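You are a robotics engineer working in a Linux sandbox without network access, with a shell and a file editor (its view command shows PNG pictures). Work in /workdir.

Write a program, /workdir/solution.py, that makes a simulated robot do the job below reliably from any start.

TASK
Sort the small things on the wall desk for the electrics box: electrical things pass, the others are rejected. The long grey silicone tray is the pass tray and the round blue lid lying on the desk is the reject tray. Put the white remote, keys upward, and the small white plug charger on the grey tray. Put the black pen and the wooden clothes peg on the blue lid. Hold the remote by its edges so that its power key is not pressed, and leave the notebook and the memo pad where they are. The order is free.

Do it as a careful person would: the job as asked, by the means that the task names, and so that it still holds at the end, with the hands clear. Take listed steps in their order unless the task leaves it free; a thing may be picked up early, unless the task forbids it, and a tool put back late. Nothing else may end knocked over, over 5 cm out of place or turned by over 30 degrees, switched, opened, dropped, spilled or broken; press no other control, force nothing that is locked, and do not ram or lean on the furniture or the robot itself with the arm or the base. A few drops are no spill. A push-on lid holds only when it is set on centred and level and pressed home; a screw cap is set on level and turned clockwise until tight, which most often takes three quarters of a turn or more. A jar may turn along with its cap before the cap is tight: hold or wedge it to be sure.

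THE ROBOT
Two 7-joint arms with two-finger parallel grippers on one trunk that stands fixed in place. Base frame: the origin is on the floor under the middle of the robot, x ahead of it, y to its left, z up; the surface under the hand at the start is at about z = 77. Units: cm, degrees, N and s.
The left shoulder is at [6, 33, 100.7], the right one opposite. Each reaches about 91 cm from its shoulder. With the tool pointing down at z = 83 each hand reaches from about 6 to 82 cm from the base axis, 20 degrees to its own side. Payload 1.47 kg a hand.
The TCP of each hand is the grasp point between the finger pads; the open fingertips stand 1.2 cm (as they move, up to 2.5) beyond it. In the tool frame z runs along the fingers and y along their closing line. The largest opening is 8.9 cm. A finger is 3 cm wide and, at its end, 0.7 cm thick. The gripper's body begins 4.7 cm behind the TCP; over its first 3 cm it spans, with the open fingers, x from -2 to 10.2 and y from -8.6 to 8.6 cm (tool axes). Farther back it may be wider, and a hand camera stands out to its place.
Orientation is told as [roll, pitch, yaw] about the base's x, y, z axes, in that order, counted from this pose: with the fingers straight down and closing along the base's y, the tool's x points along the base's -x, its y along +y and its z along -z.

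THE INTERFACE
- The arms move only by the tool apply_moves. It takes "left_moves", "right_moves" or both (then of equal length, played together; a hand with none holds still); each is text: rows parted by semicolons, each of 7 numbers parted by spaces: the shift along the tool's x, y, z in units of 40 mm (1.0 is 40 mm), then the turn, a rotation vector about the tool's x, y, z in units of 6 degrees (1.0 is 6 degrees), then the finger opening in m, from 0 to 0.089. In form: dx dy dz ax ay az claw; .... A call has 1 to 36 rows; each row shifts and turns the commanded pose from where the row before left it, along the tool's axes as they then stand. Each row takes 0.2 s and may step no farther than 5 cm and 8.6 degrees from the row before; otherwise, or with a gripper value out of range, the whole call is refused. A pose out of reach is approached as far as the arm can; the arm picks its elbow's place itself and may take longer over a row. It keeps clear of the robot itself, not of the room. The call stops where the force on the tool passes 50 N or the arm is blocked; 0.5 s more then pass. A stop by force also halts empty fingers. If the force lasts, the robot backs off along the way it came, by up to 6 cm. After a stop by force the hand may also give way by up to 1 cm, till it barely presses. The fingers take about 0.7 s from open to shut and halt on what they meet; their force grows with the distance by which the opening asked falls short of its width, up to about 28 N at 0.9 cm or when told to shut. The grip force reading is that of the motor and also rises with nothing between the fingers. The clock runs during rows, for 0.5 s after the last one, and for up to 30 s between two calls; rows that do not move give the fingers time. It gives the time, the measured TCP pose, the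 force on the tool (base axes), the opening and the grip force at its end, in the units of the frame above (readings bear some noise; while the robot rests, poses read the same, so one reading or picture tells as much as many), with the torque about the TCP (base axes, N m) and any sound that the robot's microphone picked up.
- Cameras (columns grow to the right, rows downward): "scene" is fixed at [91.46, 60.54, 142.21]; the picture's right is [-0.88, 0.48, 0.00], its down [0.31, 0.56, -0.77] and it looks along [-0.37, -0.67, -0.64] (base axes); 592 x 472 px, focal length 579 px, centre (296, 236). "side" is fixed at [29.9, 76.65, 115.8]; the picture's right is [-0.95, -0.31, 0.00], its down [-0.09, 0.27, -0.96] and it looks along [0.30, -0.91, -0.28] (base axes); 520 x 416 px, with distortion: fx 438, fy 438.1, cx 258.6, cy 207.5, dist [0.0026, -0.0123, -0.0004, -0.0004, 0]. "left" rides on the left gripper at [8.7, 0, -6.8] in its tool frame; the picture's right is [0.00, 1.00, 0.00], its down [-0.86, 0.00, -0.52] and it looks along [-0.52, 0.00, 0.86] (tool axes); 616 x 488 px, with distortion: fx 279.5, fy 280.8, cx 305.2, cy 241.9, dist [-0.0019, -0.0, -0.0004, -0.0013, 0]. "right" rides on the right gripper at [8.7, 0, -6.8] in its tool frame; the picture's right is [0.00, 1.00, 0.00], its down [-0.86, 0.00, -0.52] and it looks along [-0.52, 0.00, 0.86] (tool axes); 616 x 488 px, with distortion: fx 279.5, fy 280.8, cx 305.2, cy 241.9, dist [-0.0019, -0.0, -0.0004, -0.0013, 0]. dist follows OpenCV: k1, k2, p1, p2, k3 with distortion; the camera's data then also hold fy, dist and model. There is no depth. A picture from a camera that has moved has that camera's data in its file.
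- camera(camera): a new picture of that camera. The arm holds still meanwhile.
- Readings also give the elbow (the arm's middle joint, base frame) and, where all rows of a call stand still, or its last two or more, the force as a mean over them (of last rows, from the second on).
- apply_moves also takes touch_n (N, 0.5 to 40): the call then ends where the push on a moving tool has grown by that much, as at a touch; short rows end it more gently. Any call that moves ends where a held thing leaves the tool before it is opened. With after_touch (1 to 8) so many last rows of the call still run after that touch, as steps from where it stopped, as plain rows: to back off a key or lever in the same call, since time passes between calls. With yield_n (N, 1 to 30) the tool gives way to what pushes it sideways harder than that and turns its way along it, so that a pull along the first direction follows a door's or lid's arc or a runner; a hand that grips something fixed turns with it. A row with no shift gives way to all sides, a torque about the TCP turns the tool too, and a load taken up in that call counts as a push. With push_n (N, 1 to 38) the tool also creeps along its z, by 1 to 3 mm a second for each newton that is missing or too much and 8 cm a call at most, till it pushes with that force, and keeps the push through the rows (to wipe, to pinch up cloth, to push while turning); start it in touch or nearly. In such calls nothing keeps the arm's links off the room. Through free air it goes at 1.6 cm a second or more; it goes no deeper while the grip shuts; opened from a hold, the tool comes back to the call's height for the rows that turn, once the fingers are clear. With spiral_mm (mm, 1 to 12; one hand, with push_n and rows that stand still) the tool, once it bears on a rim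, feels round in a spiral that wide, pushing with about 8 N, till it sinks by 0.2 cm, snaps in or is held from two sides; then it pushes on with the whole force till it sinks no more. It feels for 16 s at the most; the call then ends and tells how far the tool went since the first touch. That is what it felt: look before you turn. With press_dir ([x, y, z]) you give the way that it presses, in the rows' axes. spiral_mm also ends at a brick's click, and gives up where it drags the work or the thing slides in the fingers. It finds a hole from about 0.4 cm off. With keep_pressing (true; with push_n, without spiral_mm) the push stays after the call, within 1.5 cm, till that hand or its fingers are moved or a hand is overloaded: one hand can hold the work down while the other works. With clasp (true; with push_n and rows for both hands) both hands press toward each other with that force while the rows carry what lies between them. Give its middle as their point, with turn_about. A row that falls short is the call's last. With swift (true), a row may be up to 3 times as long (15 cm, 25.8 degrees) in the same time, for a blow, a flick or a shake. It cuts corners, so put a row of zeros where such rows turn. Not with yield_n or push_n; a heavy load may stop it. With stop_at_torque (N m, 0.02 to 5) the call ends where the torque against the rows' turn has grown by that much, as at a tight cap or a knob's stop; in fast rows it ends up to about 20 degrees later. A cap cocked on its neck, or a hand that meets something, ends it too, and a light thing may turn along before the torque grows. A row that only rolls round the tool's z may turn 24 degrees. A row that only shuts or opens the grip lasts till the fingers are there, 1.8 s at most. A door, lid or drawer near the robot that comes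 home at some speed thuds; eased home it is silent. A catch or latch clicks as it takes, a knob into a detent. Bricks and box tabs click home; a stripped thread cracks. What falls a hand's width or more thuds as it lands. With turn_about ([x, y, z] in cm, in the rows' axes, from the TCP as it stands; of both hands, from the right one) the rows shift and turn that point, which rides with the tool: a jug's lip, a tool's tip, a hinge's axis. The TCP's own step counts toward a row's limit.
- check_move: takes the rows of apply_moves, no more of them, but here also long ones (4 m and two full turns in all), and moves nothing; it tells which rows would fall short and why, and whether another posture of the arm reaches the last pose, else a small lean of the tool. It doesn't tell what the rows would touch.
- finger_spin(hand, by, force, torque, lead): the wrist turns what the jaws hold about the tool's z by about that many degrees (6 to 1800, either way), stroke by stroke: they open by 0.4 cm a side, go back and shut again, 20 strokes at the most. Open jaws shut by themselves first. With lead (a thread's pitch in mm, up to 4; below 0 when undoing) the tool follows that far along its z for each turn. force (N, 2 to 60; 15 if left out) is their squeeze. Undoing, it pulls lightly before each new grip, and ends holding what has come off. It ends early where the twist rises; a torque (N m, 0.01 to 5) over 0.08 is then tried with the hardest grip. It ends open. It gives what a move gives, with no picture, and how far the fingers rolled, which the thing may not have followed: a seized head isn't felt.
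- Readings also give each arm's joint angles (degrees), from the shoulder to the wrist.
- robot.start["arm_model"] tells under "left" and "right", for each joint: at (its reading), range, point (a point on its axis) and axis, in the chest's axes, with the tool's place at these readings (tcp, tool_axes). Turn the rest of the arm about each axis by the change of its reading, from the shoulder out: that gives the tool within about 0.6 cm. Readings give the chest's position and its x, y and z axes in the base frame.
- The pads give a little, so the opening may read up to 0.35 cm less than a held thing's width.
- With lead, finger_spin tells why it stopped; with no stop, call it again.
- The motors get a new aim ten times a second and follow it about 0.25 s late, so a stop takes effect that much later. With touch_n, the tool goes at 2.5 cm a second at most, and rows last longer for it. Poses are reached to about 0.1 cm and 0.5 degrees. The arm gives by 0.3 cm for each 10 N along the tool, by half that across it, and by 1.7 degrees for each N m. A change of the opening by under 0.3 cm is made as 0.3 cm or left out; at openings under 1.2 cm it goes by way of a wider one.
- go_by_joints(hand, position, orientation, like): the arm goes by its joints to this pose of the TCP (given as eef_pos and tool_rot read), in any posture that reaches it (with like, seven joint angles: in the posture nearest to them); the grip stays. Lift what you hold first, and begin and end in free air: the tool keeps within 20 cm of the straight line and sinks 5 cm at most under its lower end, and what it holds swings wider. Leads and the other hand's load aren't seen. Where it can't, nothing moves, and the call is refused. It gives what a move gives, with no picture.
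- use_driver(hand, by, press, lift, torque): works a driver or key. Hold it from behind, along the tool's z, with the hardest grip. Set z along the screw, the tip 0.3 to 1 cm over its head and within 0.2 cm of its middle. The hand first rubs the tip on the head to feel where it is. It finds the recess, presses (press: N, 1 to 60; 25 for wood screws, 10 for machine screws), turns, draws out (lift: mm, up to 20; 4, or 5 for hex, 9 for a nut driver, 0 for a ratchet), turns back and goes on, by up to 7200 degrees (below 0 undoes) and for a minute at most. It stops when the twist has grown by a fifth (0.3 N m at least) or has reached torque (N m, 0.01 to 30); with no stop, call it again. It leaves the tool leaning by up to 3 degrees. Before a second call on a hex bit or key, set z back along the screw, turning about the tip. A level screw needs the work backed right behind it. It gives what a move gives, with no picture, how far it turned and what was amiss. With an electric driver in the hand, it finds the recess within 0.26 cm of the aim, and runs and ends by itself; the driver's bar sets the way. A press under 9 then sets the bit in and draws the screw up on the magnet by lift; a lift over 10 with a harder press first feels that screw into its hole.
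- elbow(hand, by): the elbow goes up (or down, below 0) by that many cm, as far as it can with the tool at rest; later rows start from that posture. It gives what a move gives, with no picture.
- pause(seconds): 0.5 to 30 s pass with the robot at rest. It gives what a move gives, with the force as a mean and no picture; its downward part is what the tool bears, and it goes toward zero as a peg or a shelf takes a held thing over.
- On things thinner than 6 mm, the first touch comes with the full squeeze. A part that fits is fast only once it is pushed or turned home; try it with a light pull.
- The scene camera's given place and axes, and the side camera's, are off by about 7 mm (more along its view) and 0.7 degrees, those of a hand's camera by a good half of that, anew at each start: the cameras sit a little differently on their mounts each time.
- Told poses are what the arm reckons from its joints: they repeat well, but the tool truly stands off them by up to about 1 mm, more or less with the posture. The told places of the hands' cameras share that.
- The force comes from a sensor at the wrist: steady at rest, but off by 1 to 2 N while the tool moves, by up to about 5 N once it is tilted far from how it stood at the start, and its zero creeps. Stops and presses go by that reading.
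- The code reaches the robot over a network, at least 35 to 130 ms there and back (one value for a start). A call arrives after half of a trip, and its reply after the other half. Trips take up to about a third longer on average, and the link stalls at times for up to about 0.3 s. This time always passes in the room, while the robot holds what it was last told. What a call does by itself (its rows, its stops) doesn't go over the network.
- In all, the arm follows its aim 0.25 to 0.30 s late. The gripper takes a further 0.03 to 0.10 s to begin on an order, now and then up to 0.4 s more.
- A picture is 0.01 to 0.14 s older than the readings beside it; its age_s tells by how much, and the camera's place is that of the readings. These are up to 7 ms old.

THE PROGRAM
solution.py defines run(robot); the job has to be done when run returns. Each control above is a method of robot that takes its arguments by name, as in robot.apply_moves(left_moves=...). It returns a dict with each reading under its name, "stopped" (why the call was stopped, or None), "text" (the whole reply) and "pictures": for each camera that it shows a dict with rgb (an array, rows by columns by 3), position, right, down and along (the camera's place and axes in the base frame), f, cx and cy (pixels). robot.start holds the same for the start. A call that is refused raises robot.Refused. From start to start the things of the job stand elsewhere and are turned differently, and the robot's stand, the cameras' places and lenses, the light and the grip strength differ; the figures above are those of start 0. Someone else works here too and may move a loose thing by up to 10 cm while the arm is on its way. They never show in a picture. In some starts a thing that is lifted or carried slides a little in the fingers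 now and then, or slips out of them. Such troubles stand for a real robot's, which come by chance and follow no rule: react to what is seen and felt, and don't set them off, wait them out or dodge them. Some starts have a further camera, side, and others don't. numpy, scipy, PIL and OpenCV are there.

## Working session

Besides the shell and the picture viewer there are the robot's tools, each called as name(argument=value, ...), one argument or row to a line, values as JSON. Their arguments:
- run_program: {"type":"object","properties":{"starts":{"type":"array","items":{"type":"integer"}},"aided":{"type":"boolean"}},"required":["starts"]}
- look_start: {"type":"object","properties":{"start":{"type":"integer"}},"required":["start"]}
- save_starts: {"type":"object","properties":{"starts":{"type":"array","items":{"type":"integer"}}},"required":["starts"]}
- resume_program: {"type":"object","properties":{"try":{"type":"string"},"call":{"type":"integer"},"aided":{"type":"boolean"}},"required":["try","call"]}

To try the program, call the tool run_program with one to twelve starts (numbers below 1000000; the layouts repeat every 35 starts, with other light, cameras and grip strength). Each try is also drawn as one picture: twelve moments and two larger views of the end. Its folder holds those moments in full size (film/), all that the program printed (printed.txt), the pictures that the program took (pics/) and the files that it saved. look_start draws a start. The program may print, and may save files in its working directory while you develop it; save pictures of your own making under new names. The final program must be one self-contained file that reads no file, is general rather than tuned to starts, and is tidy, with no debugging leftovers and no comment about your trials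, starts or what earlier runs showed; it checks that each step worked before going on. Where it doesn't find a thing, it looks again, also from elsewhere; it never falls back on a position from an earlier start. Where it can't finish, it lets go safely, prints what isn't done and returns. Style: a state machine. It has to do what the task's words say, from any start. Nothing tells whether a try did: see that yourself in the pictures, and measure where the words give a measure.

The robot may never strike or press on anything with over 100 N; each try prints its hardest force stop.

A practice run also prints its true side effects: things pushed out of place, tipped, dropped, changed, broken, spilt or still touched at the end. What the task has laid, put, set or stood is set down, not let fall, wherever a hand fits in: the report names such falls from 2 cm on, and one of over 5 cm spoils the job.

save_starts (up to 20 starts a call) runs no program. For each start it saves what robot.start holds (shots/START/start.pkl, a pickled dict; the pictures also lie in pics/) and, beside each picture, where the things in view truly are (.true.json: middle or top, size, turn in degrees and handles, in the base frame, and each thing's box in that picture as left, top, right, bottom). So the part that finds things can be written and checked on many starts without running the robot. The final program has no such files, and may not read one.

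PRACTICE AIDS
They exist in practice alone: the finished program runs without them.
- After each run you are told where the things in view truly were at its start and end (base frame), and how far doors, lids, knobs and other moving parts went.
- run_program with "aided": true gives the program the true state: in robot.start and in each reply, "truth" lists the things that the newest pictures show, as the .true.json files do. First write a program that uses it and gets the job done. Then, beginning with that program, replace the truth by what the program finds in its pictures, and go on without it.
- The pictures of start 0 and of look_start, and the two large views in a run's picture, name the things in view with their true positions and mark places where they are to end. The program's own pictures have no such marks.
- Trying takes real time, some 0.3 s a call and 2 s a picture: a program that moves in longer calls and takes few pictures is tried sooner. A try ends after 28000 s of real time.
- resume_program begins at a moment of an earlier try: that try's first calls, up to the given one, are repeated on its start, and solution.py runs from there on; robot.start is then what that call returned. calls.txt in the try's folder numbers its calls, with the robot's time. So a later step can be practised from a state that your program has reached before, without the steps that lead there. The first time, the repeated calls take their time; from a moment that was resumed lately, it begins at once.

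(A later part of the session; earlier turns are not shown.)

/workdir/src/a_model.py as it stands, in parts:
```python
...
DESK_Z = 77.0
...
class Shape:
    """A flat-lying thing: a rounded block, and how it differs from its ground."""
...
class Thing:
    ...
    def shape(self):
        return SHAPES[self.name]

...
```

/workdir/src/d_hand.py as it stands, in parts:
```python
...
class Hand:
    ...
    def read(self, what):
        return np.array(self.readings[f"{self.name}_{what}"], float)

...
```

View /workdir/runs/004_start0/film.png

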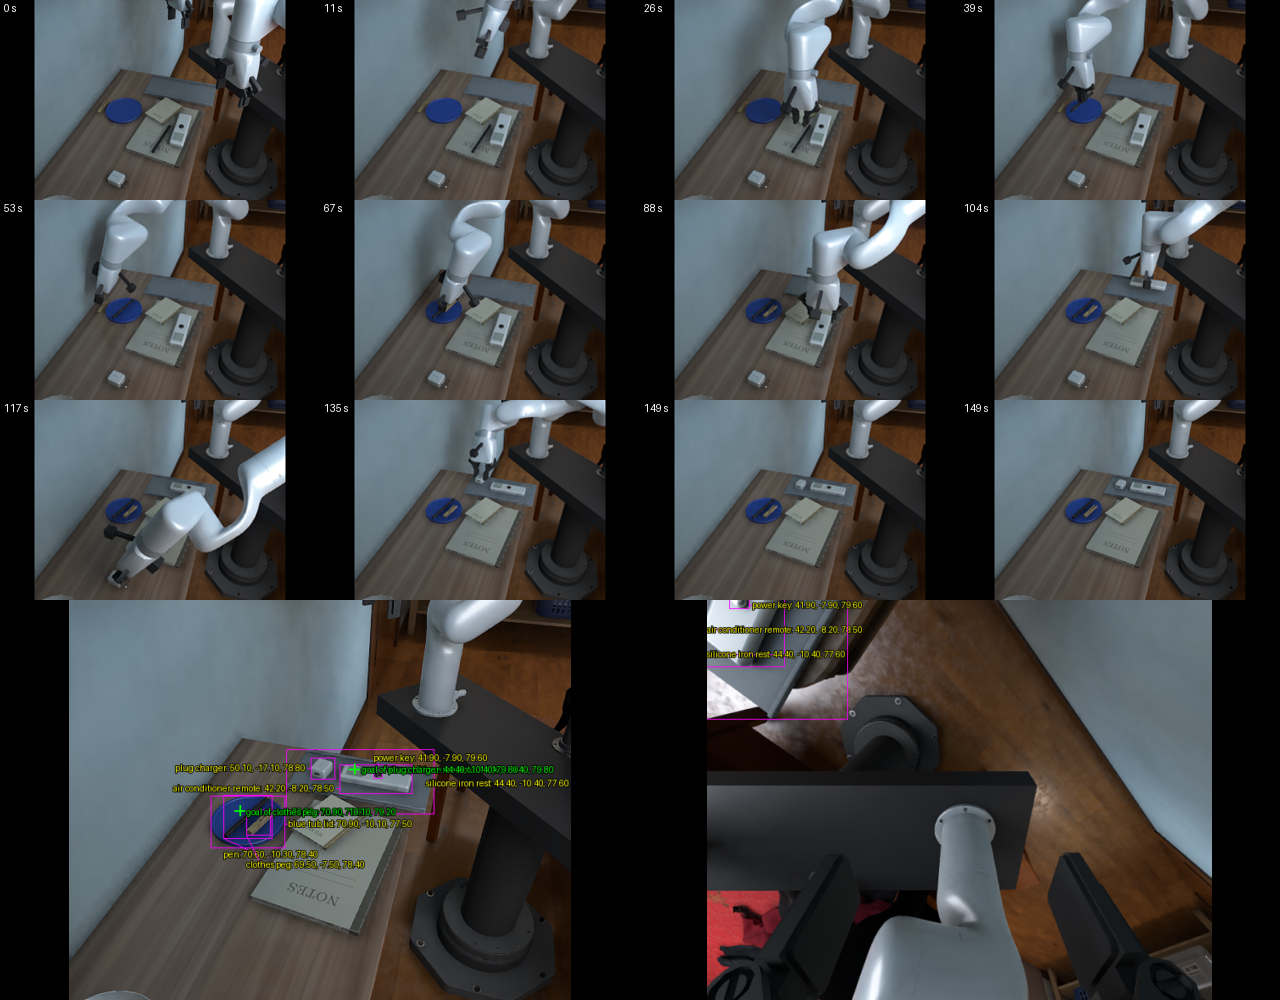

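```bash
cd /workdir; ls; ls src dev runs; cat src/a_model.py
```

```text
dev
pics
runs
shots
solution.py
src
start0
dev:
base.py
exp1.py
geo.py
m.png
m1.png
m1.py
m2.png
m2.py
mont.py
tab.py
tp.py

runs:
002_start0
003_start0
004_start0

src:
a_model.py
c_plan.py
d_hand.py
"""Sort the small things on the wall desk onto the pass tray and the reject lid.

Things are found by fitting their outlines to camera pictures, grasps are chosen
by a search over hand tilts against a model of the room, and a state machine
checks each step.  Lengths are in cm, angles in degrees, all in the base frame.
"""
import itertools
from dataclasses import dataclass, replace
from enum import Enum, auto

import cv2
import numpy as np
from scipy.spatial.transform import Rotation

# ---------------------------------------------------------------- the job

GOALS = {"pen": "lid", "peg": "lid", "remote": "tray", "charger": "tray"}
HANDS = ("left", "right")

DESK_Z = 77.0
DESK_DEPTH = 45.0
SHELF_Z = 131.0
SHELF_DEPTH = 24.0


@dataclass(frozen=True)
class Shape:
    """A flat-lying thing: a rounded block, and how it differs from its ground."""
    length: float
    width: float
    height: float
    corner: float
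    colour: tuple             # weights of log red, green, blue in which it is high
    contrast: float           # the step in that colour that counts as an edge
    floor: float = 0.0        # height of the inner floor, if it has a rim
    rim: float = 0.0          # width of that rim
    prongs: float = 0.0       # length of what stands out ahead of the block


SHAPES = {
    "lid": Shape(14.6, 14.6, 0.95, 7.3, (-1, 0, 1), 0.5, floor=0.3, rim=0.55),
    "tray": Shape(29.6, 14.0, 1.2, 0.1, (-1, 0, 1), 0.18, floor=0.4, rim=0.9),
    "notebook": Shape(27.0, 19.0, 1.2, 0.1, (-1, 1.2, 0), 0.12),
    "memo": Shape(12.5, 9.0, 0.8, 0.1, (0, 1, 0), 0.12),
    "remote": Shape(15.0, 4.8, 1.9, 0.7, (0, 0, 1), 0.2),
    "charger": Shape(4.5, 3.6, 2.4, 0.5, (0, 0, 1), 0.25, prongs=1.7),
    "pen": Shape(14.0, 1.0, 1.0, 0.1, (0, -0.5, -0.5), 0.4),
    "peg": Shape(7.2, 1.5, 1.0, 0.1, (0, 1, -1), 0.12),
    "tub": Shape(13.8, 13.8, 13.5, 6.9, (-1, 0, 1), 0.2),
}
SUPPORTS = ("lid", "tray", "notebook", "memo")

# ---------------------------------------------------------------- geometry

FINGERS_DOWN = np.diag([1.0, -1.0, -1.0])
READING_ZERO = np.diag([-1.0, 1.0, -1.0])
UP = np.array([0.0, 0.0, 1.0])


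def heading(yaw):
    """The level unit vector (x, y) for a yaw."""
    yaw = np.radians(yaw)
    return np.stack([np.cos(yaw), np.sin(yaw)], -1)


def bearing(vector):
    return np.degrees(np.arctan2(vector[..., 1], vector[..., 0]))


def wrap(angle, period=360.0):
    return (angle + period / 2) % period - period / 2


def turned(points, yaw):
    """Points (x, y) turned about the vertical."""
    return points[..., :1] * heading(yaw) + points[..., 1:2] * heading(yaw + 90)


def with_z(points, z):
    z = np.broadcast_to(z, points.shape[:-1])
    return np.concatenate([points, z[..., None]], -1)


def grid(*values):
    """All combinations of the given values, one a row."""
    return np.stack(np.meshgrid(*values, indexing="ij"), -1).reshape(-1, len(values)).astype(float)


def span(limit, step):
    """Values from -limit to limit."""
    count = int(round(limit / step))
    return np.arange(-count, count + 1) * step


def tool_axes(poses):
    """The tool's axes as columns.  A pose is x, y, z, yaw, pitch, roll: the yaw
    points to the hand's camera, and a pitch swings the fingers that way."""
    poses = np.asarray(poses, float)
    angles = (poses[..., [3, 5, 4]] * [1, 1, -1]).reshape(-1, 3)
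    axes = Rotation.from_euler("ZXY", angles, degrees=True).as_matrix() @ FINGERS_DOWN
    return axes.reshape(poses.shape[:-1] + (3, 3))


def carried(points, poses):
    """Tool-frame points in the base frame, for one pose or many."""
    return points @ np.swapaxes(tool_axes(poses), -1, -2) + poses[..., None, :3]


def shifted(poses, shift):
    poses = np.array(poses, float)
    poses[..., :3] += shift
    return poses


def backed(poses, distance):
    """The pose drawn back along the fingers."""
    return shifted(poses, -distance * tool_axes(poses)[..., 2])


@dataclass(frozen=True)
class Thing:
    """Where a thing lies: its middle, its underside and the way its head points."""
    name: str
    xy: np.ndarray
    z: float
    yaw: float
    error: float = 0.0

    @property
    def shape(self):
        return SHAPES[self.name]

    @property
    def top(self):
        return self.z + self.shape.height

    def local(self, points):
        return turned(points[..., :2] - self.xy, -self.yaw)

    def distance(self, points):
        """Level distance of points from the outline, negative inside."""
        shape = self.shape
        half = np.array([shape.length + shape.prongs, shape.width]) / 2 - shape.corner
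        beyond = np.abs(self.local(points) - [shape.prongs / 2, 0]) - half
        return (np.linalg.norm(np.maximum(beyond, 0), axis=-1)
                + np.minimum(beyond.max(-1), 0) - shape.corner)

    def footprint(self):
        return self.xy + turned(footprint(self.shape), self.yaw)


def footprint(shape):
    """Points over a thing's underside, in its own frame."""
    ends = -shape.length / 2, shape.length / 2 + shape.prongs
    return grid(np.linspace(*ends, 2 + int(shape.length)), np.linspace(-0.5, 0.5, 3) * shape.width)


@dataclass(frozen=True)
class Wall:
    """The line where the desk meets the wall; the yaw points into the wall."""
    yaw: float
    offset: float
    error: float = 0.0

    def distance(self, points):
        return self.offset - points[..., :2] @ heading(self.yaw)


class Room:
    """What is known of the desk and the things on it."""

    def __init__(self):
        self.wall = None
        self.things = {}

    def others(self, name):
        return [thing for thing in self.things.values() if thing.name != name]

    def support(self, name, xy):
        """The height on which the named thing rests at that place."""
        below = SUPPORTS[:SUPPORTS.index(name)] if name in SUPPORTS else SUPPORTS
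        height = DESK_Z
        if name == "memo" or name in GOALS:
            for thing in self.others(name):
                if thing.name in below and thing.distance(xy) < 0:
                    height = max(height, thing.z + (thing.shape.floor or thing.shape.height))
        return height

    def clearance(self, points, radii=0.0, ignore=None):
        """For each set of balls, the least level distance to anything as high as they."""
        radii = np.broadcast_to(radii, points.shape[:-1])
        low = points[..., 2] - radii
        to_wall = self.wall.distance(points)
        room = to_wall - np.where(points[..., 2] + radii > SHELF_Z, SHELF_DEPTH, 0)
        room[low < DESK_Z] = -1.0
        for thing in self.others(ignore):
            near = low < thing.top
            gap = thing.distance(points[near])
            if thing.shape.rim:
                over_floor = low[near] > thing.z + thing.shape.floor
                gap = np.where(over_floor, np.maximum(gap, -gap - thing.shape.rim), gap)
            room[near] = np.minimum(room[near], gap)
        return (room - radii).min(-1)


# ---------------------------------------------------------------- the hand

WIDE_OPEN = 8.9
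FINGER_HALF = 1.5
LINK = 5.5                    # the links on which the fingers swing
WRIST_BACK, WRIST_ASIDE, WRIST_RADIUS = 24.7, 7.6, 8.0
ARM_LENGTH = 64.85            # from the shoulder to the wrist, stretched
WRIST_LIMIT = 160.0
CAMERA_PLACE = np.array([8.7, 0.0, -6.8])
CAMERA_AIM = np.array([-0.52, 0.0, 0.854])


def link_angle(gap):
    return np.arcsin((gap / 2 - 0.9) / LINK)


def finger_reach(gap):
    """How far the fingertips stand beyond the tool's point at an opening."""
    return 1.2 + LINK * (np.cos(link_angle(gap)) - np.cos(link_angle(WIDE_OPEN)))


def finger_points(gap):
    """Points on both fingers, in the tool frame."""
    across = np.linspace(-FINGER_HALF, FINGER_HALF, 5)
    profile = [(0, 0), (0.7, 0), (0, -0.8), (0.75, -0.8), (0, -1.7), (1.35, -1.7), (1.4, -3.2)]
    return np.array([(x, side * (gap / 2 + y), finger_reach(gap) + z)
                     for x in across for side in (-1, 1) for y, z in profile])


def body_points(gap):
    """The corners of the knuckles, the housing, the camera and the flange."""
    swing = link_angle(gap) + np.radians(23)
    knuckle = 4.07 + 5.2 * np.sin(swing), -9.9 + 5.2 * np.cos(swing)
    quarter = [(0.8, *knuckle), (1.5, gap / 2 + 2.0, finger_reach(gap) - 5.0), (2.0, 0, -4.7),
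               (2.0, 4.6, -4.7), (1.8, 5.3, -6.0), (2.4, 5.2, -10.0), (3.0, 4.6, -15.0),
               (1.2, 5.5, -17.5), (2.7, 2.7, -22.0), (2.7, 2.7, -29.0), (3.8, 0, -29.0)]
    half = [(-5.6, 1.8, -8.2), (-5.6, 1.8, -13.0), (10.3, 1.6, -6.3), (11.0, 1.6, -9.5),
            (7.2, 1.6, -7.0)]
    half += [(side * x, y, z) for x, y, z in quarter for side in (-1, 1)]
    return np.array([(x, side * y, z) for x, y, z in half for side in (-1, 1)])


class Arm:
    """What one arm can reach, and the room that its hand takes up."""

    def __init__(self, name, start):
        model = start["arm_model"][name]
        self.name = name
        self.shoulder = (np.array(start["chest position"])
                         + np.array(model["point"][0]) @ np.array(start["chest axes"]))
        self.wrist_sign = -np.sign(np.dot(model["axis"][6], model["tool_axes"][2]))

    def wrist(self, poses):
        """Where the wrist stands when it is as near to the shoulder as it can be."""
        along = tool_axes(poses)[..., 2]
        hub = poses[..., :3] - WRIST_BACK * along
        aside = self.shoulder - hub
        aside -= along * np.sum(aside * along, -1, keepdims=True)
        return hub + WRIST_ASIDE * aside / np.linalg.norm(aside, axis=-1, keepdims=True)

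    def slack(self, poses):
        """How much farther the arm could stretch at these poses."""
        return ARM_LENGTH - np.linalg.norm(self.wrist(poses) - self.shoulder, axis=-1)

    def twist(self, poses):
        """How far the hand is turned from the middle of its wrist's range."""
        return poses[..., 3] - bearing(poses[..., :3] - self.shoulder)

    def unwound(self, poses, near=0.0):
        """The same poses, with the yaw counted so that the twist is nearest to `near`."""
        poses = np.array(poses, float)
        poses[..., 3] -= 360 * np.round((self.twist(poses) - near) / 360)
        return poses

    def clearance(self, room, poses, gap, ignore=None):
        fingers = room.clearance(carried(finger_points(gap), poses), 0.0, ignore)
        body = room.clearance(carried(body_points(gap), poses), 0.3)
        wrist = room.clearance(self.wrist(poses)[..., None, :], WRIST_RADIUS)
        return np.minimum(fingers, np.minimum(body, wrist))

    def strain(self, poses):
        """A cost for poses near the arm's limits; infinite beyond them."""
        slack, twist = self.slack(poses), np.abs(self.twist(poses))
        cost = 0.5 * np.maximum(3.0 - slack, 0) ** 2 + 0.02 * np.maximum(twist - 90, 0)
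        return np.where((slack > 0.3) & (twist < WRIST_LIMIT), cost, np.inf)
```

```bash
cd /workdir; cat src/c_plan.py; cat src/d_hand.py
```

```text
# ---------------------------------------------------------------- planning

HOVER = 6.0                   # how far back from a grasp the hand takes its last look
TIP_CLEAR = 0.1               # fingertips above the support while they shut
LEAST_ROOM = 0.15
PAD_POINTS = grid(np.linspace(-FINGER_HALF, FINGER_HALF, 16), -np.arange(0.05, 3.0, 0.1))


@dataclass(frozen=True)
class Grip:
    """A way to take a thing between the fingers."""
    width: float
    openings: tuple           # to come down with, the roomiest first
    shifts: tuple             # (place along the thing, cost)
    turn: float = 0.0         # 0: by its sides, 90: by its ends
    rolls: tuple = (0,)
    cost: float = 0.0


ROLLS = (0, -5, 5, -10, 10, -15, 15, -20, 20)
GRIPS = {
    "pen": [Grip(1.0, (2.8, 2.0), ((0, 0), (-1.2, 1.5), (1.2, 1.5), (-2.4, 5), (2.4, 5)),
                 rolls=ROLLS[:5])],
    "peg": [Grip(1.4, (3.2, 2.4), ((0.8, 0), (0, 0.5), (1.8, 0.7), (-1.2, 2.0)), rolls=ROLLS),
            Grip(7.2, (WIDE_OPEN,), ((0, 0),), turn=90, cost=5.0)],
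    "remote": [Grip(4.8, (6.8, 5.7), ((0, 0), (-1.0, 3), (1.0, 3)))],
    "charger": [Grip(3.6, (6.0, 4.7), ((0, 0), (-0.8, 1.5), (0.8, 1.5)), rolls=ROLLS[:5]),
                Grip(6.2, (8.4,), ((0.85, 0),), turn=90, rolls=ROLLS[:5], cost=6.0)],
}


@dataclass(frozen=True)
class Grasp:
    arm: Arm
    thing: Thing
    grip: Grip
    pose: np.ndarray
    opening: float
    sink: float               # how far a rolled hand comes down while it shuts
    cost: float

    def moved_to(self, spots):
        """The hand's poses that put the held thing at spots (x, y, z, yaw)."""
        turn = spots[..., 3] - self.thing.yaw
        poses = np.broadcast_to(self.pose, spots.shape[:-1] + (6,)).copy()
        poses[..., :2] = spots[..., :2] + turned(self.pose[:2] - self.thing.xy, turn)
        poses[..., 2] += spots[..., 2] - self.thing.z - self.sink
        poses[..., 3] += turn
        return self.arm.unwound(poses)

    def load(self):
        """The held thing's underside, in the tool frame."""
        underside = with_z(self.thing.footprint(), self.thing.z + self.sink)
        return (underside - self.pose[:3]) @ tool_axes(self.pose)


def crowding(clearance, wanted):
    """A cost for having less room than wanted; infinite for too little."""
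    lack = np.maximum(1 - clearance / wanted, 0)
    return np.where(clearance > LEAST_ROOM, 6.0 * lack ** 2, np.inf)


def stance(shape, grip, opening, pitch, roll):
    """For a tilt of the hand at yaw 0: the tool's point from the middle of the
    gripped patch's foot, the sink, and the smaller of the two pads' patches."""
    pose = np.array([0, 0, 0, 0, pitch, roll], float)
    lowest = [carried(finger_points(gap), pose)[:, 2].min() for gap in (opening, grip.width)]
    height = TIP_CLEAR - min(lowest)
    sink = max(lowest[1] - lowest[0], 0.0)
    patches, middles = [], []
    for side in (-1, 1):
        pad = np.insert(PAD_POINTS + [0, finger_reach(grip.width)], 1, side * grip.width / 2, axis=1)
        pad = carried(pad, pose)
        weight = np.clip((0.9 * shape.height - (pad[:, 2] + height - sink)) / 0.1, 1e-9, 1)
        patches.append(0.02 * weight.sum())
        middles.append(weight @ pad[:, :2] / weight.sum())
    return np.append(-np.mean(middles, 0), height), sink, min(patches)


def grasps(room, arm, thing):
    """Every feasible grasp of a thing by one arm."""
    found = []
    for grip in GRIPS[thing.name]:
        for rank, opening in enumerate(grip.openings):
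            rows = []
            for pitch, roll in itertools.product(range(-35, 60, 5), grip.rolls):
                offset, sink, patch = stance(thing.shape, grip, opening, pitch, roll)
                if patch < 0.04:
                    continue
                cost = grip.cost + rank + (pitch / 25) ** 2 + (roll / 10) ** 2 + 0.1 / patch
                for flip, (shift, extra) in itertools.product((0, 180), grip.shifts):
                    yaw = thing.yaw + grip.turn + flip
                    xy = thing.xy + shift * heading(thing.yaw) + turned(offset, yaw)
                    rows.append((*xy, thing.z + offset[2], yaw, pitch, roll, sink, cost + extra))
            rows = np.array(rows)
            poses, costs = arm.unwound(rows[:, :6]), rows[:, 7]
            costs += np.maximum(arm.strain(poses), arm.strain(shifted(poses, 3 * UP)))
            keep = np.isfinite(costs)
            poses, sinks, costs = poses[keep], rows[keep, 6], costs[keep]
            costs += crowding(np.min([arm.clearance(room, backed(poses, back), opening, thing.name)
                                      for back in (0, 0.7, 2.5, HOVER)], 0), 0.9)
            found += [Grasp(arm, thing, grip, pose, opening, sink, cost)
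                      for pose, sink, cost in zip(poses, sinks, costs) if np.isfinite(cost)]
    return found


def tray_spots(room, name):
    """Places (x, y, yaw) for a thing on its tray, and a cost for each."""
    tray = room.things[GOALS[name]]
    yaws = np.arange(0, 360, 10.0)
    if tray.name == "lid":
        offsets = {"pen": [(0.45, 0)], "peg": grid((0, -0.8, 0.8), (-3.4, 3.4))}[name]
        spots = np.array([(*tray.xy + turned(np.array(offset), yaw), yaw)
                          for offset in offsets for yaw in yaws])
        return spots, 0.3 * np.abs(np.repeat(np.array(offsets)[:, 0], len(yaws)))
    inward = tray.yaw + 180 * (abs(wrap(tray.yaw - room.wall.yaw)) > 90)
    local = grid(span(10.5, 1.5), span(1.5, 1.5), yaws)
    spots = np.column_stack([tray.xy + turned(local, inward), inward + local[:, 2]])
    along = {"remote": -3.0, "charger": 9.0}[name]
    costs = 0.25 * np.abs(local[:, 0] - along) + 0.4 * np.abs(local[:, 1])
    costs += np.where(room.wall.distance(spots) < DESK_DEPTH - 6, 0, np.inf)
    inside = -tray.distance(underside(name, spots)).max(-1) - tray.shape.rim
    return spots, costs + crowding(inside - 0.4, 2.5)


def desk_spots(room, arms, name):
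    """Bare places on the desk where both arms can work."""
    near = room.things["lid"].xy
    near = near + room.wall.distance(near) * heading(room.wall.yaw)
    local = grid(-np.arange(10, DESK_DEPTH - 6, 3.0), np.arange(-18, 45, 3.0), np.arange(0, 360, 30))
    spots = np.column_stack([near + turned(local, room.wall.yaw), local[:, 2]])
    farthest = np.max([np.linalg.norm(spots[:, :2] - arm.shoulder[:2], axis=1) for arm in arms], 0)
    way = np.linalg.norm(spots[:, :2] - room.things[name].xy, axis=1)
    return spots, 0.3 * np.maximum(farthest - 72, 0) + 0.1 * way + np.where(way > 4, 0, np.inf)


def underside(name, spots):
    """A thing's footprint at each of several spots (x, y, yaw)."""
    return spots[:, None, :2] + turned(footprint(SHAPES[name]), spots[:, None, -1])


def free_spots(room, name, spots, costs, on):
    """Those spots where the thing lies clear of all but `on`, now as (x, y, z, yaw)."""
    outline = underside(name, spots)
    gaps = [other.distance(outline).min(-1) for other in room.others(name) if other is not on]
    costs = costs + crowding(np.min(gaps, 0) - 0.3, 2.0)
    keep = np.isfinite(costs)
    z = on.z + on.shape.floor if on else DESK_Z
    return np.insert(spots[keep], 2, z, axis=1), costs[keep]


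def best_spot(room, grasp, spots, costs):
    """The cheapest of the spots for a held thing, with its cost."""
    arm, poses = grasp.arm, grasp.moved_to(spots)
    costs = costs + np.maximum(arm.strain(poses), arm.strain(shifted(poses, 3 * UP)))
    costs += np.abs(poses[:, 3] - grasp.pose[3]) / 150
    order = np.argsort(costs)[:120]
    order = order[np.isfinite(costs[order])]
    if not len(order):
        return None, np.inf
    poses = shifted(poses[order], (0.05 + grasp.sink) * UP)
    room_left = np.min([arm.clearance(room, backed(poses, back), grasp.opening, grasp.thing.name)
                        for back in (0, 2.5, HOVER)], 0)
    costs = costs[order] + crowding(room_left, 1.2)
    return spots[order[costs.argmin()]], costs.min()


def best_transfer(room, candidates, spots, costs):
    """The grasp and the spot that are cheapest together, with their cost."""
    best = None, None, np.inf
    for grasp in sorted(candidates, key=lambda grasp: grasp.cost):
        if not len(spots) or grasp.cost + costs.min() >= best[2]:
            break
        spot, cost = best_spot(room, grasp, spots, costs)
        if grasp.cost + cost < best[2]:
            best = grasp, spot, grasp.cost + cost
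    return best


def between(start, end, step):
    """Poses from after `start` up to `end`, in steps short enough for one row."""
    change = end - start
    count = max(np.linalg.norm(change[:3]) / step, np.abs(change[3:]).sum() / (2.7 * step), 1)
    return np.linspace(start, end, int(np.ceil(count - 1e-6)) + 1)[1:]


def trace(start, stops, step):
    return np.concatenate([between(a, b, step) for a, b in zip([start, *stops], stops)])


def route(room, arm, start, end, gap, floor, grasp=None):
    """Stops of a free way between two poses whose middle part keeps the tool's
    point at `floor` or higher, or None.  With a grasp, its thing rides along."""
    ignore = grasp.thing.name if grasp else None

    def room_along(poses):
        room_left = arm.clearance(room, poses, gap, ignore)
        if grasp:
            load = room.clearance(carried(grasp.load(), poses), 0.0, ignore)
            room_left = np.minimum(room_left, load)
        return room_left

    def drawn_in(pose, height, pull):
        inward = heading(bearing(arm.shoulder - pose[:3])) - heading(room.wall.yaw)
        inward *= pull / np.linalg.norm(inward)
        return shifted(pose, [*inward, max(height - pose[2], 0)])

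    ends = np.array([start, end])
    wanted = min(2.0, room_along(ends).min() - 0.05)
    least_slack = min(0.8, arm.slack(ends).min() - 0.2)
    ways = []
    for lift, first, last in itertools.product((0, 2, 5, 10, 16), *[(0, 3, 8, 16)] * 2):
        out, back = drawn_in(start, floor + lift, first), drawn_in(end, floor + lift, last)
        cost = (6 if grasp else 1) * lift + first + last
        ways.append((cost, [out, back, end]))
        ways.append((cost + 6, [out, np.append(out[:3], end[3:]), back, end]))
        ways.append((cost + 6, [out, np.append(back[:3], start[3:]), back, end]))
    for _, stops in sorted(ways, key=lambda way: way[0]):
        poses = trace(start, stops, 1.5)
        if (arm.slack(poses).min() > least_slack and np.abs(arm.twist(poses)).max() < 185
                and room_along(poses).min() > wanted):
            return stops
    return None


def lookouts(room, arm, target, distance):
    """Poses from which the hand's camera sees a point from that far, the best first."""
    angles = grid(np.arange(-180, 180, 15), np.arange(0, 61, 10), (0,))
    poses = np.column_stack([np.zeros((len(angles), 3)), angles])
    axes = tool_axes(poses)
    aim = axes @ (CAMERA_AIM + [0.12, 0, 0])
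    aim /= np.linalg.norm(aim, axis=1, keepdims=True)
    poses[:, :3] = target - distance * aim - axes @ CAMERA_PLACE
    poses = arm.unwound(poses)
    costs = arm.strain(poses) + crowding(arm.clearance(room, poses, WIDE_OPEN) - 2.0, 3.0)
    costs += 12 * (1 + aim[:, 2]) + np.abs(arm.twist(poses)) / 60
    costs += np.where(poses[:, 2] > DESK_Z + 9, 0, np.inf)
    return [poses[i] for i in np.argsort(costs) if np.isfinite(costs[i])]


# ---------------------------------------------------------------- the robot

ROW_SHIFT, ROW_TURN, MOST_ROWS = 4.0, 6.0, 36


class Trouble(Exception):
    """A step did not go as planned."""


class Hand:
    """Drives one arm and keeps its latest readings."""

    def __init__(self, robot, name):
        self.robot = robot
        self.name = name
        self.arm = Arm(name, robot.start)
        self.readings = robot.start
        self.opening = WIDE_OPEN

    def read(self, what):
        return np.array(self.readings[f"{self.name}_{what}"], float)

    @property
    def gap(self):
        return float(self.read("finger_gap"))

    @property
    def pose(self):
        axes = Rotation.from_euler("xyz", self.read("tool_rot"), degrees=True).as_matrix()
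        turn = Rotation.from_matrix(axes @ READING_ZERO @ FINGERS_DOWN)
        yaw, roll, pitch = turn.as_euler("ZXY", degrees=True)
        twist = self.arm.wrist_sign * self.read("joint angles")[6]
        return self.arm.unwound([*self.read("eef_pos"), yaw, -pitch, roll], twist)

    def rows(self, poses):
        poses = np.vstack([self.pose, poses])
        axes = tool_axes(poses)
        inverse = np.swapaxes(axes[:-1], 1, 2)
        shifts = (inverse @ np.diff(poses[:, :3], axis=0)[..., None])[..., 0]
        turns = Rotation.from_matrix(inverse @ axes[1:]).as_rotvec(degrees=True)
        rows = np.column_stack([shifts / ROW_SHIFT, turns / ROW_TURN])
        return "; ".join(" ".join(f"{value:.5f}" for value in (*row, self.opening / 100))
                         for row in rows)

    def follow(self, poses, **options):
        """Goes through the poses, one a row.  Tells why it was stopped, if it was."""
        for first in range(0, len(poses), MOST_ROWS):
            moves = {f"{self.name}_moves": self.rows(poses[first:first + MOST_ROWS])}
            self.readings = self.robot.apply_moves(**moves, **options)
            if self.readings["stopped"]:
                return self.readings["stopped"]
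        return None

    def go(self, stops, step=3.0):
        """Goes through the stops and makes sure that it has arrived."""
        poses = trace(self.pose, stops, step)
        stopped = self.follow(np.vstack([poses, poses[-1]]))
        miss = self.pose - stops[-1]
        if stopped or np.linalg.norm(miss[:3]) > 0.6 or np.abs(wrap(miss[3:])).max() > 3:
            raise Trouble(f"the {self.name} hand did not arrive: {stopped or 'it fell short'}")

    def feel(self, quick, slow, force):
        """Goes to one pose, then creeps to another.  Tells whether it touched something."""
        poses = np.vstack([between(self.pose, quick, 0.5), between(quick, slow, 0.08)])
        return bool(self.follow(poses, touch_n=force))

    def set_fingers(self, opening, shift=0.0):
        self.opening = opening
        self.follow(np.linspace(self.pose, shifted(self.pose, shift), 4)[[1, 2, 3, 3]])
```

```bash
cd /workdir; cat dev/exp1.py; cat dev/geo.py dev/mont.py dev/tab.py dev/tp.py
```

```text
import pickle
NAMES={'air conditioner remote':('remote',90),'silicone iron rest':('tray',90),'pen':('pen',-90),'blue tub lid':('lid',0),'clothes peg':('peg',0),'plug charger':('charger',0),'notebook':('notebook',90),'memo pad':('memo',90),'wet wipes tub':('tub',0)}
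def tthing(t):
    n,dy=NAMES[t['name']];xy=np.array(t['centre'][:2]);yaw=t['yaw']+dy
    if n=='charger': xy=xy-.85*heading(yaw)
    if n=='peg': xy=xy+.38*heading(yaw+90)
    return Thing(n,xy,t['foot_top_z'][0],yaw)
class Spy:
    def __init__(s,r): s.r=r;s.start=r.start;s.Refused=r.Refused;s.log=[('start',{},r.start)];s.last=r.start
    def __getattr__(s,n):
        f=getattr(s.r,n)
        def g(**k):
            r=f(**k);s.log.append((n,k,r));s.last=r
            if n=='apply_moves':
                h='left' if 'left_moves' in k else 'right'
                print('   .',len(s.log)-1,r['clock'],h,k[h+'_moves'].count(';')+1,r[h+'_eef_pos'],r[h+'_tool_rot'],'F',r[h+'_contact_force'],'gap',r[h+'_finger_gap'],r[h+'_grip_force'],'q',r[h+'_joint angles'],'STOP '+str(r['stopped']) if r['stopped'] else '')
            return r
        return g
def run(robot):
    robot=Spy(robot)
    try: job(robot)
    finally: pickle.dump(robot.log,open('log.pkl','wb'))
def job(robot):
    room=Room();hands={h:Hand(robot,h) for h in HANDS}
    def absorb(r,show=None):
        for t in r['truth']:
            if t['name'] in NAMES:
                th=tthing(t)
                old=room.things.get(th.name)
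                if old is not None and np.linalg.norm(old.xy-th.xy)>.3: print('  MOVED',th.name,old.xy.round(1),th.xy.round(1),round(old.yaw),round(th.yaw))
                room.things[th.name]=th
                if th.name==show: print('  TRUE',t['name'],t['centre'],t['yaw'],t['tilt'],t['foot_top_z'])
            if t['name']=='right desk drawer': room.wall=Wall(-45,(t['centre'][0]-t['centre'][1])*2**-.5+28.4)
    absorb(robot.start)
    if room.wall is None: room.wall=Wall(-45,75.7 if room.things['lid'].xy@heading(-45)>64.5 else 70.7)
    def look(h,show=None): absorb(robot.camera(camera=h),show)
    def travel(h,end,gap,floor=87,grasp=None):
        st=route(room,h.arm,h.pose,end,max(gap,h.gap) if not grasp else h.gap,floor,grasp)
        if st is None: raise Trouble('no route')
        if not grasp: h.opening=gap
        h.go(st,1.5 if grasp else 3.0)
    def park(h):
        s=h.arm.shoulder
        p=h.arm.unwound([*(s[:2]+([21,8] if h.name=='left' else [22,2])),106,0,0,0])
        if np.linalg.norm(h.pose-p)>3: travel(h,p,WIDE_OPEN)
    park(hands['right'])
    L=hands['left']
    for k,name in enumerate(('lid','charger')):
        xy=room.things[name].xy; xy=xy+(room.wall.distance(xy)-24)*heading(-45)-(6 if k==0 else 4)*heading(45)
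        travel(L,lookouts(room,L.arm,np.append(xy,77),36)[0],WIDE_OPEN);look('left')
    for name in GOALS:
      for attempt in range(3):
       try:
        def plan():
            c=[g for h in hands.values() for g in grasps(room,h.arm,room.things[name])]
            return best_transfer(room,c,*free_spots(room,name,*tray_spots(room,name),room.things[GOALS[name]]))
        g,spot,cost=plan()
        if g is None: print('NO PLAN',name);break
        h=hands[g.arm.name]
        print('==',name,h.name,g.grip.turn,g.opening,g.pose.round(1),round(cost,1))
        park(hands['left' if h.name=='right' else 'right'])
        travel(h,backed(g.pose,HOVER),g.opening)
        look(h.name,name)
        if np.linalg.norm(room.things[name].xy-g.thing.xy)>.3: continue
        t=h.feel(shifted(g.pose,.7*UP),shifted(g.pose,-.9*UP),2.5)
        low=carried(finger_points(g.opening),h.pose)[:,2].min()
        planned=carried(finger_points(g.opening),g.pose)[:,2].min()-g.thing.z
        print('  touch',t,'tips over support %.2f'%(low-g.thing.z),'planned %.2f'%planned)
        p=g.pose.copy();p[2]=h.pose[2]+planned+.03
        h.follow(p[None])
        h.set_fingers(0.0,-g.sink*UP)
        up=81.5-g.thing.z if name=='pen' else 80.7-g.thing.z
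        floor=g.pose[2]+up
        h.go([shifted(h.pose,2*UP)],1.0)
        look(h.name,name)
        if h.gap<.5: print('  MISSED');h.set_fingers(g.opening);h.go([backed(h.pose,5)]);continue
        end=g.moved_to(spot);above=end.copy();above[2]=floor
        room.things[name]=g.thing
        travel(h,above,0,floor,g)
        look(h.name,name)
        t=h.feel(shifted(end,1.2*UP),shifted(end,-1.0*UP),3.0)
        print('  set touch',t,'above plan %.2f'%(h.pose[2]-end[2]))
        h.set_fingers(g.opening,(g.sink+.05)*UP)
        h.go([backed(h.pose,HOVER)],1.5)
        print('  WANTED',spot.round(1))
        room.things[name]=Thing(name,spot[:2],spot[2],spot[3])
        look(h.name,name)
        break
       except Trouble as e:
        print('TROUBLE',e)
        if h.opening==0:
            h.set_fingers(g.opening);h.go([shifted(h.pose,4*UP)])
        look(h.name,name)
    for h in hands.values(): park(h)
    look('scene')
import numpy as np,cv2,pickle,json,glob
from mont import load,mont
from tab import truth
def proj(p,P):
    P=np.asarray(P,float);d=P-p['position']
    x=d@p['right'];y=d@p['down'];z=d@p['along']
    z=np.where(z<1e-3,1e-3,z)
    x=x/z;y=y/z
    if 'dist' in p:
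        k1,k2,p1,p2,k3=p['dist'];r=np.minimum(x*x+y*y,4);g=1+k1*r+k2*r*r+k3*r**3
        x,y=x*g+2*p1*x*y+p2*(r+2*x*x),y*g+p1*(r+2*y*y)+2*p2*x*y
    return np.stack([p['f']*x+p['cx'],p.get('fy',p['f'])*y+p['cy']],-1)
def ray(p,uv):
    uv=np.asarray(uv,float).reshape(-1,1,2)
    K=np.array([[p['f'],0,p['cx']],[0,p.get('fy',p['f']),p['cy']],[0,0,1]])
    n=cv2.undistortPoints(uv,K,np.array(p.get('dist',[0]*5),float)).reshape(-1,2)
    return n[:,:1]*p['right']+n[:,1:]*p['down']+p['along']
def back(p,uv,z):
    r=ray(p,uv);return p['position']+r*((z-p['position'][2])/r[:,2:])
def ortho(p,z=77,u=(5,115),v=(15,80),res=.2):
    U,V=np.meshgrid(np.arange(u[0],u[1],res),np.arange(v[0],v[1],res))
    s=2**-.5
    P=np.stack([(U+V)*s,(U-V)*s,np.full(U.shape,z)],-1)
    m=proj(p,P).astype(np.float32)
    return cv2.remap(p['rgb'],m[...,0],m[...,1],cv2.INTER_LINEAR)
def uv(c): return np.array([c[0]+c[1],c[0]-c[1]])*2**-.5
import pickle,sys,numpy as np,cv2
def load(i): return pickle.load(open(f'/workdir/shots/{i}/start.pkl','rb'))
def mont(ims,cols,out,labels=None):
    h=max(i.shape[0] for i in ims);w=max(i.shape[1] for i in ims)
    rows=(len(ims)+cols-1)//cols
    M=np.zeros((rows*h,cols*w,3),np.uint8)
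    for k,i in enumerate(ims):
        i=np.ascontiguousarray(i).copy()
        if labels: cv2.putText(i,str(labels[k]),(4,18),0,.6,(255,255,0),2)
        M[k//cols*h:k//cols*h+i.shape[0],k%cols*w:k%cols*w+i.shape[1]]=i
    cv2.imwrite(out,M[...,::-1])
if __name__=='__main__':
    cam=sys.argv[1];ids=[int(a) for a in sys.argv[2:]]
    mont([load(i)['pictures'][cam]['rgb'] for i in ids],3,'/workdir/dev/m.png',ids)
import json,glob,sys,pickle
def truth(i):
    T={}
    for f in glob.glob(f'/workdir/shots/{i}/pics/*.true.json'):
        for t in json.load(open(f))['things']: T[t['name']]=t
    return T
if __name__=='__main__':
    names=set()
    for i in range(20): names|=set(truth(i))
    print(names)
    for n in sorted(names):
        print(n)
        for i in range(20):
            t=truth(i).get(n)
            if t: print('  ',i,t['centre'],t.get('size'),t.get('yaw'),t.get('tilt'),t.get('foot_top_z'),t.get('axis',''))
    for i in range(20):
        s=pickle.load(open(f'shots/{i}/start.pkl','rb'))
        print(i,s['left_eef_pos'],s['left_tool_rot'],s['right_eef_pos'],s['right_tool_rot'],s['chest position'],list(s['pictures']),s['pictures']['scene']['position'],s['pictures']['scene']['f'],s['pictures']['left']['f'],s['pictures']['left']['rgb'].shape)
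import sys,time;sys.path.insert(0,'/workdir/dev')
from geo import load,truth,uv
exec(open('/workdir/src/a_model.py').read()+open('/workdir/src/c_plan.py').read())
NAMES={'air conditioner remote':('remote',90),'silicone iron rest':('tray',90),'pen':('pen',-90),'blue tub lid':('lid',0),'clothes peg':('peg',0),'plug charger':('charger',0),'notebook':('notebook',90),'memo pad':('memo',90),'wet wipes tub':('tub',0)}
def tthing(t):
    n,dy=NAMES[t['name']];xy=np.array(t['centre'][:2]);yaw=t['yaw']+dy
    if n=='charger': xy=xy-.85*heading(yaw)
    if n=='peg': xy=xy+.38*heading(yaw+90)
    return Thing(n,xy,t['foot_top_z'][0],yaw)
WV={5:70.8,12:70.8,14:70.8,16:75.8}
def troom(i):
    T=truth(i);r=Room()
    for t in T.values():
        if t['name'] in NAMES: th=tthing(t);r.things[th.name]=th
    r.wall=Wall(-45,uv(T['right desk drawer']['centre'])[1]+28.4 if 'right desk drawer' in T else WV[i])
    return r
if __name__=='__main__':
  for i in range(20):
    r=troom(i);s=load(i);arms=[Arm(h,s) for h in HANDS]
    for n in GOALS:
        t0=time.time();th=r.things[n]
        c=[g for a in arms for g in grasps(r,a,th)]
        g,sp,cost=best_transfer(r,c,*free_spots(r,n,*tray_spots(r,n),r.things[GOALS[n]]))
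        if g is None: print(i,n,'NONE',len(c),min([g.cost for g in c],default=None));continue
        p=g.moved_to(sp)
        print(i,n,g.arm.name,'turn',g.grip.turn,'open',g.opening,g.pose.round(1),'sink %.2f cost %.1f/%.1f slack %.1f %.1f'%(g.sink,g.cost,cost,g.arm.slack(g.pose),g.arm.slack(p)),'yaw->',p[3].round(),'wall %.1f'%r.wall.distance(th.xy),'t %.1f'%(time.time()-t0))
        r.things[n]=Thing(n,sp[:2],sp[2],sp[3])
```

```bash
cd /workdir/src; python - <<'E'
s=open('a_model.py').read()
s=s.replace('"lid": Shape(14.6, 14.6, 0.95, 7.3, (-1, 0, 1), 0.5, floor=0.3, rim=0.55),','"lid": Shape(14.6, 14.6, 0.9, 7.3, (-1, 0, 1), 0.5),')
s=s.replace('floor=0.4, rim=0.9','floor=0.6, rim=0.9')
open('a_model.py','w').write(s)
s=open('c_plan.py').read()
s=s.replace('{"pen": [(0.45, 0)], "peg"','{"pen": [(0, 0)], "peg"')
s=s.replace('z = on.z + on.shape.floor if on else DESK_Z','z = on.z + (on.shape.floor or on.shape.height) if on else DESK_Z')
open('c_plan.py','w').write(s)
E
cat a_model.py c_plan.py d_hand.py ../dev/exp1.py > ../solution.py; ls ../runs/004_start0 ../runs/004_start0/pics | head -60; grep -n "TRUE\|WANTED" ../runs/004_start0/printed.txt
```

```text
../runs/004_start0:
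calls.txt
film
film.png
log.pkl
pics
printed.txt
solution.py

../runs/004_start0/pics:
000_left.json
000_left.png
000_right.json
000_right.png
000_scene.json
000_scene.png
000_side.json
000_side.png
005_left.json
005_left.png
007_left.json
007_left.png
012_right.json
012_right.png
018_right.json
018_right.png
021_right.json
021_right.png
026_right.json
026_right.png
029_right.json
029_right.png
035_right.json
035_right.png
038_right.json
038_right.png
043_right.json
043_right.png
049_left.json
049_left.png
055_left.json
055_left.png
058_left.json
058_left.png
063_left.json
063_left.png
066_left.json
066_left.png
072_left.json
072_left.png
076_left.json
076_left.png
081_left.json
081_left.png
084_scene.json
084_scene.png
7:  TRUE pen [65.0, 10.7, 78.7] -55.0 0 [78.2, 79.1]
13:  TRUE pen [65.0, 10.7, 80.6] -55.0 1 [80.1, 81.1]
16:  TRUE pen [70.5, -10.3, 82.0] -60.0 1 [81.5, 82.5]
21:  WANTED [ 70.5 -10.3  77.3 210. ]
22:  TRUE pen [70.6, -10.3, 78.4] -61.0 0 [77.9, 78.9]
25:  TRUE clothes peg [78.0, -16.0, 77.5] 47.0 0 [77.0, 78.0]
31:  TRUE clothes peg [78.0, -16.1, 79.5] 47.0 0 [79.0, 80.0]
34:  TRUE clothes peg [69.5, -7.7, 81.2] 30.0 0 [80.7, 81.7]
39:  WANTED [69.2 -7.2 77.3 30. ]
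40:  TRUE clothes peg [69.5, -7.5, 78.4] 30.0 0 [77.9, 78.9]
45:  TRUE air conditioner remote [57.6, 11.0, 79.1] -45.0 0 [78.2, 80.1]
51:  TRUE air conditioner remote [57.5, 11.1, 81.1] -45.0 0 [80.2, 82.1]
54:  TRUE air conditioner remote [42.3, -8.2, 81.6] -135.0 1 [80.6, 82.6]
59:  WANTED [ 42.3  -8.3  77.4 315. ]
60:  TRUE air conditioner remote [42.2, -8.2, 78.5] -135.0 0 [77.6, 79.5]
63:  TRUE plug charger [83.9, 18.8, 78.2] 126.0 0 [77.0, 79.4]
69:  TRUE plug charger [84.0, 18.8, 80.3] 125.0 0 [79.1, 81.5]
73:  TRUE plug charger [50.1, -17.1, 81.8] -146.0 0 [80.6, 83.0]
78:  WANTED [ 50.8 -16.8  77.4 575. ]
79:  TRUE plug charger [50.1, -17.1, 78.8] -146.0 0 [77.6, 80.0]
```

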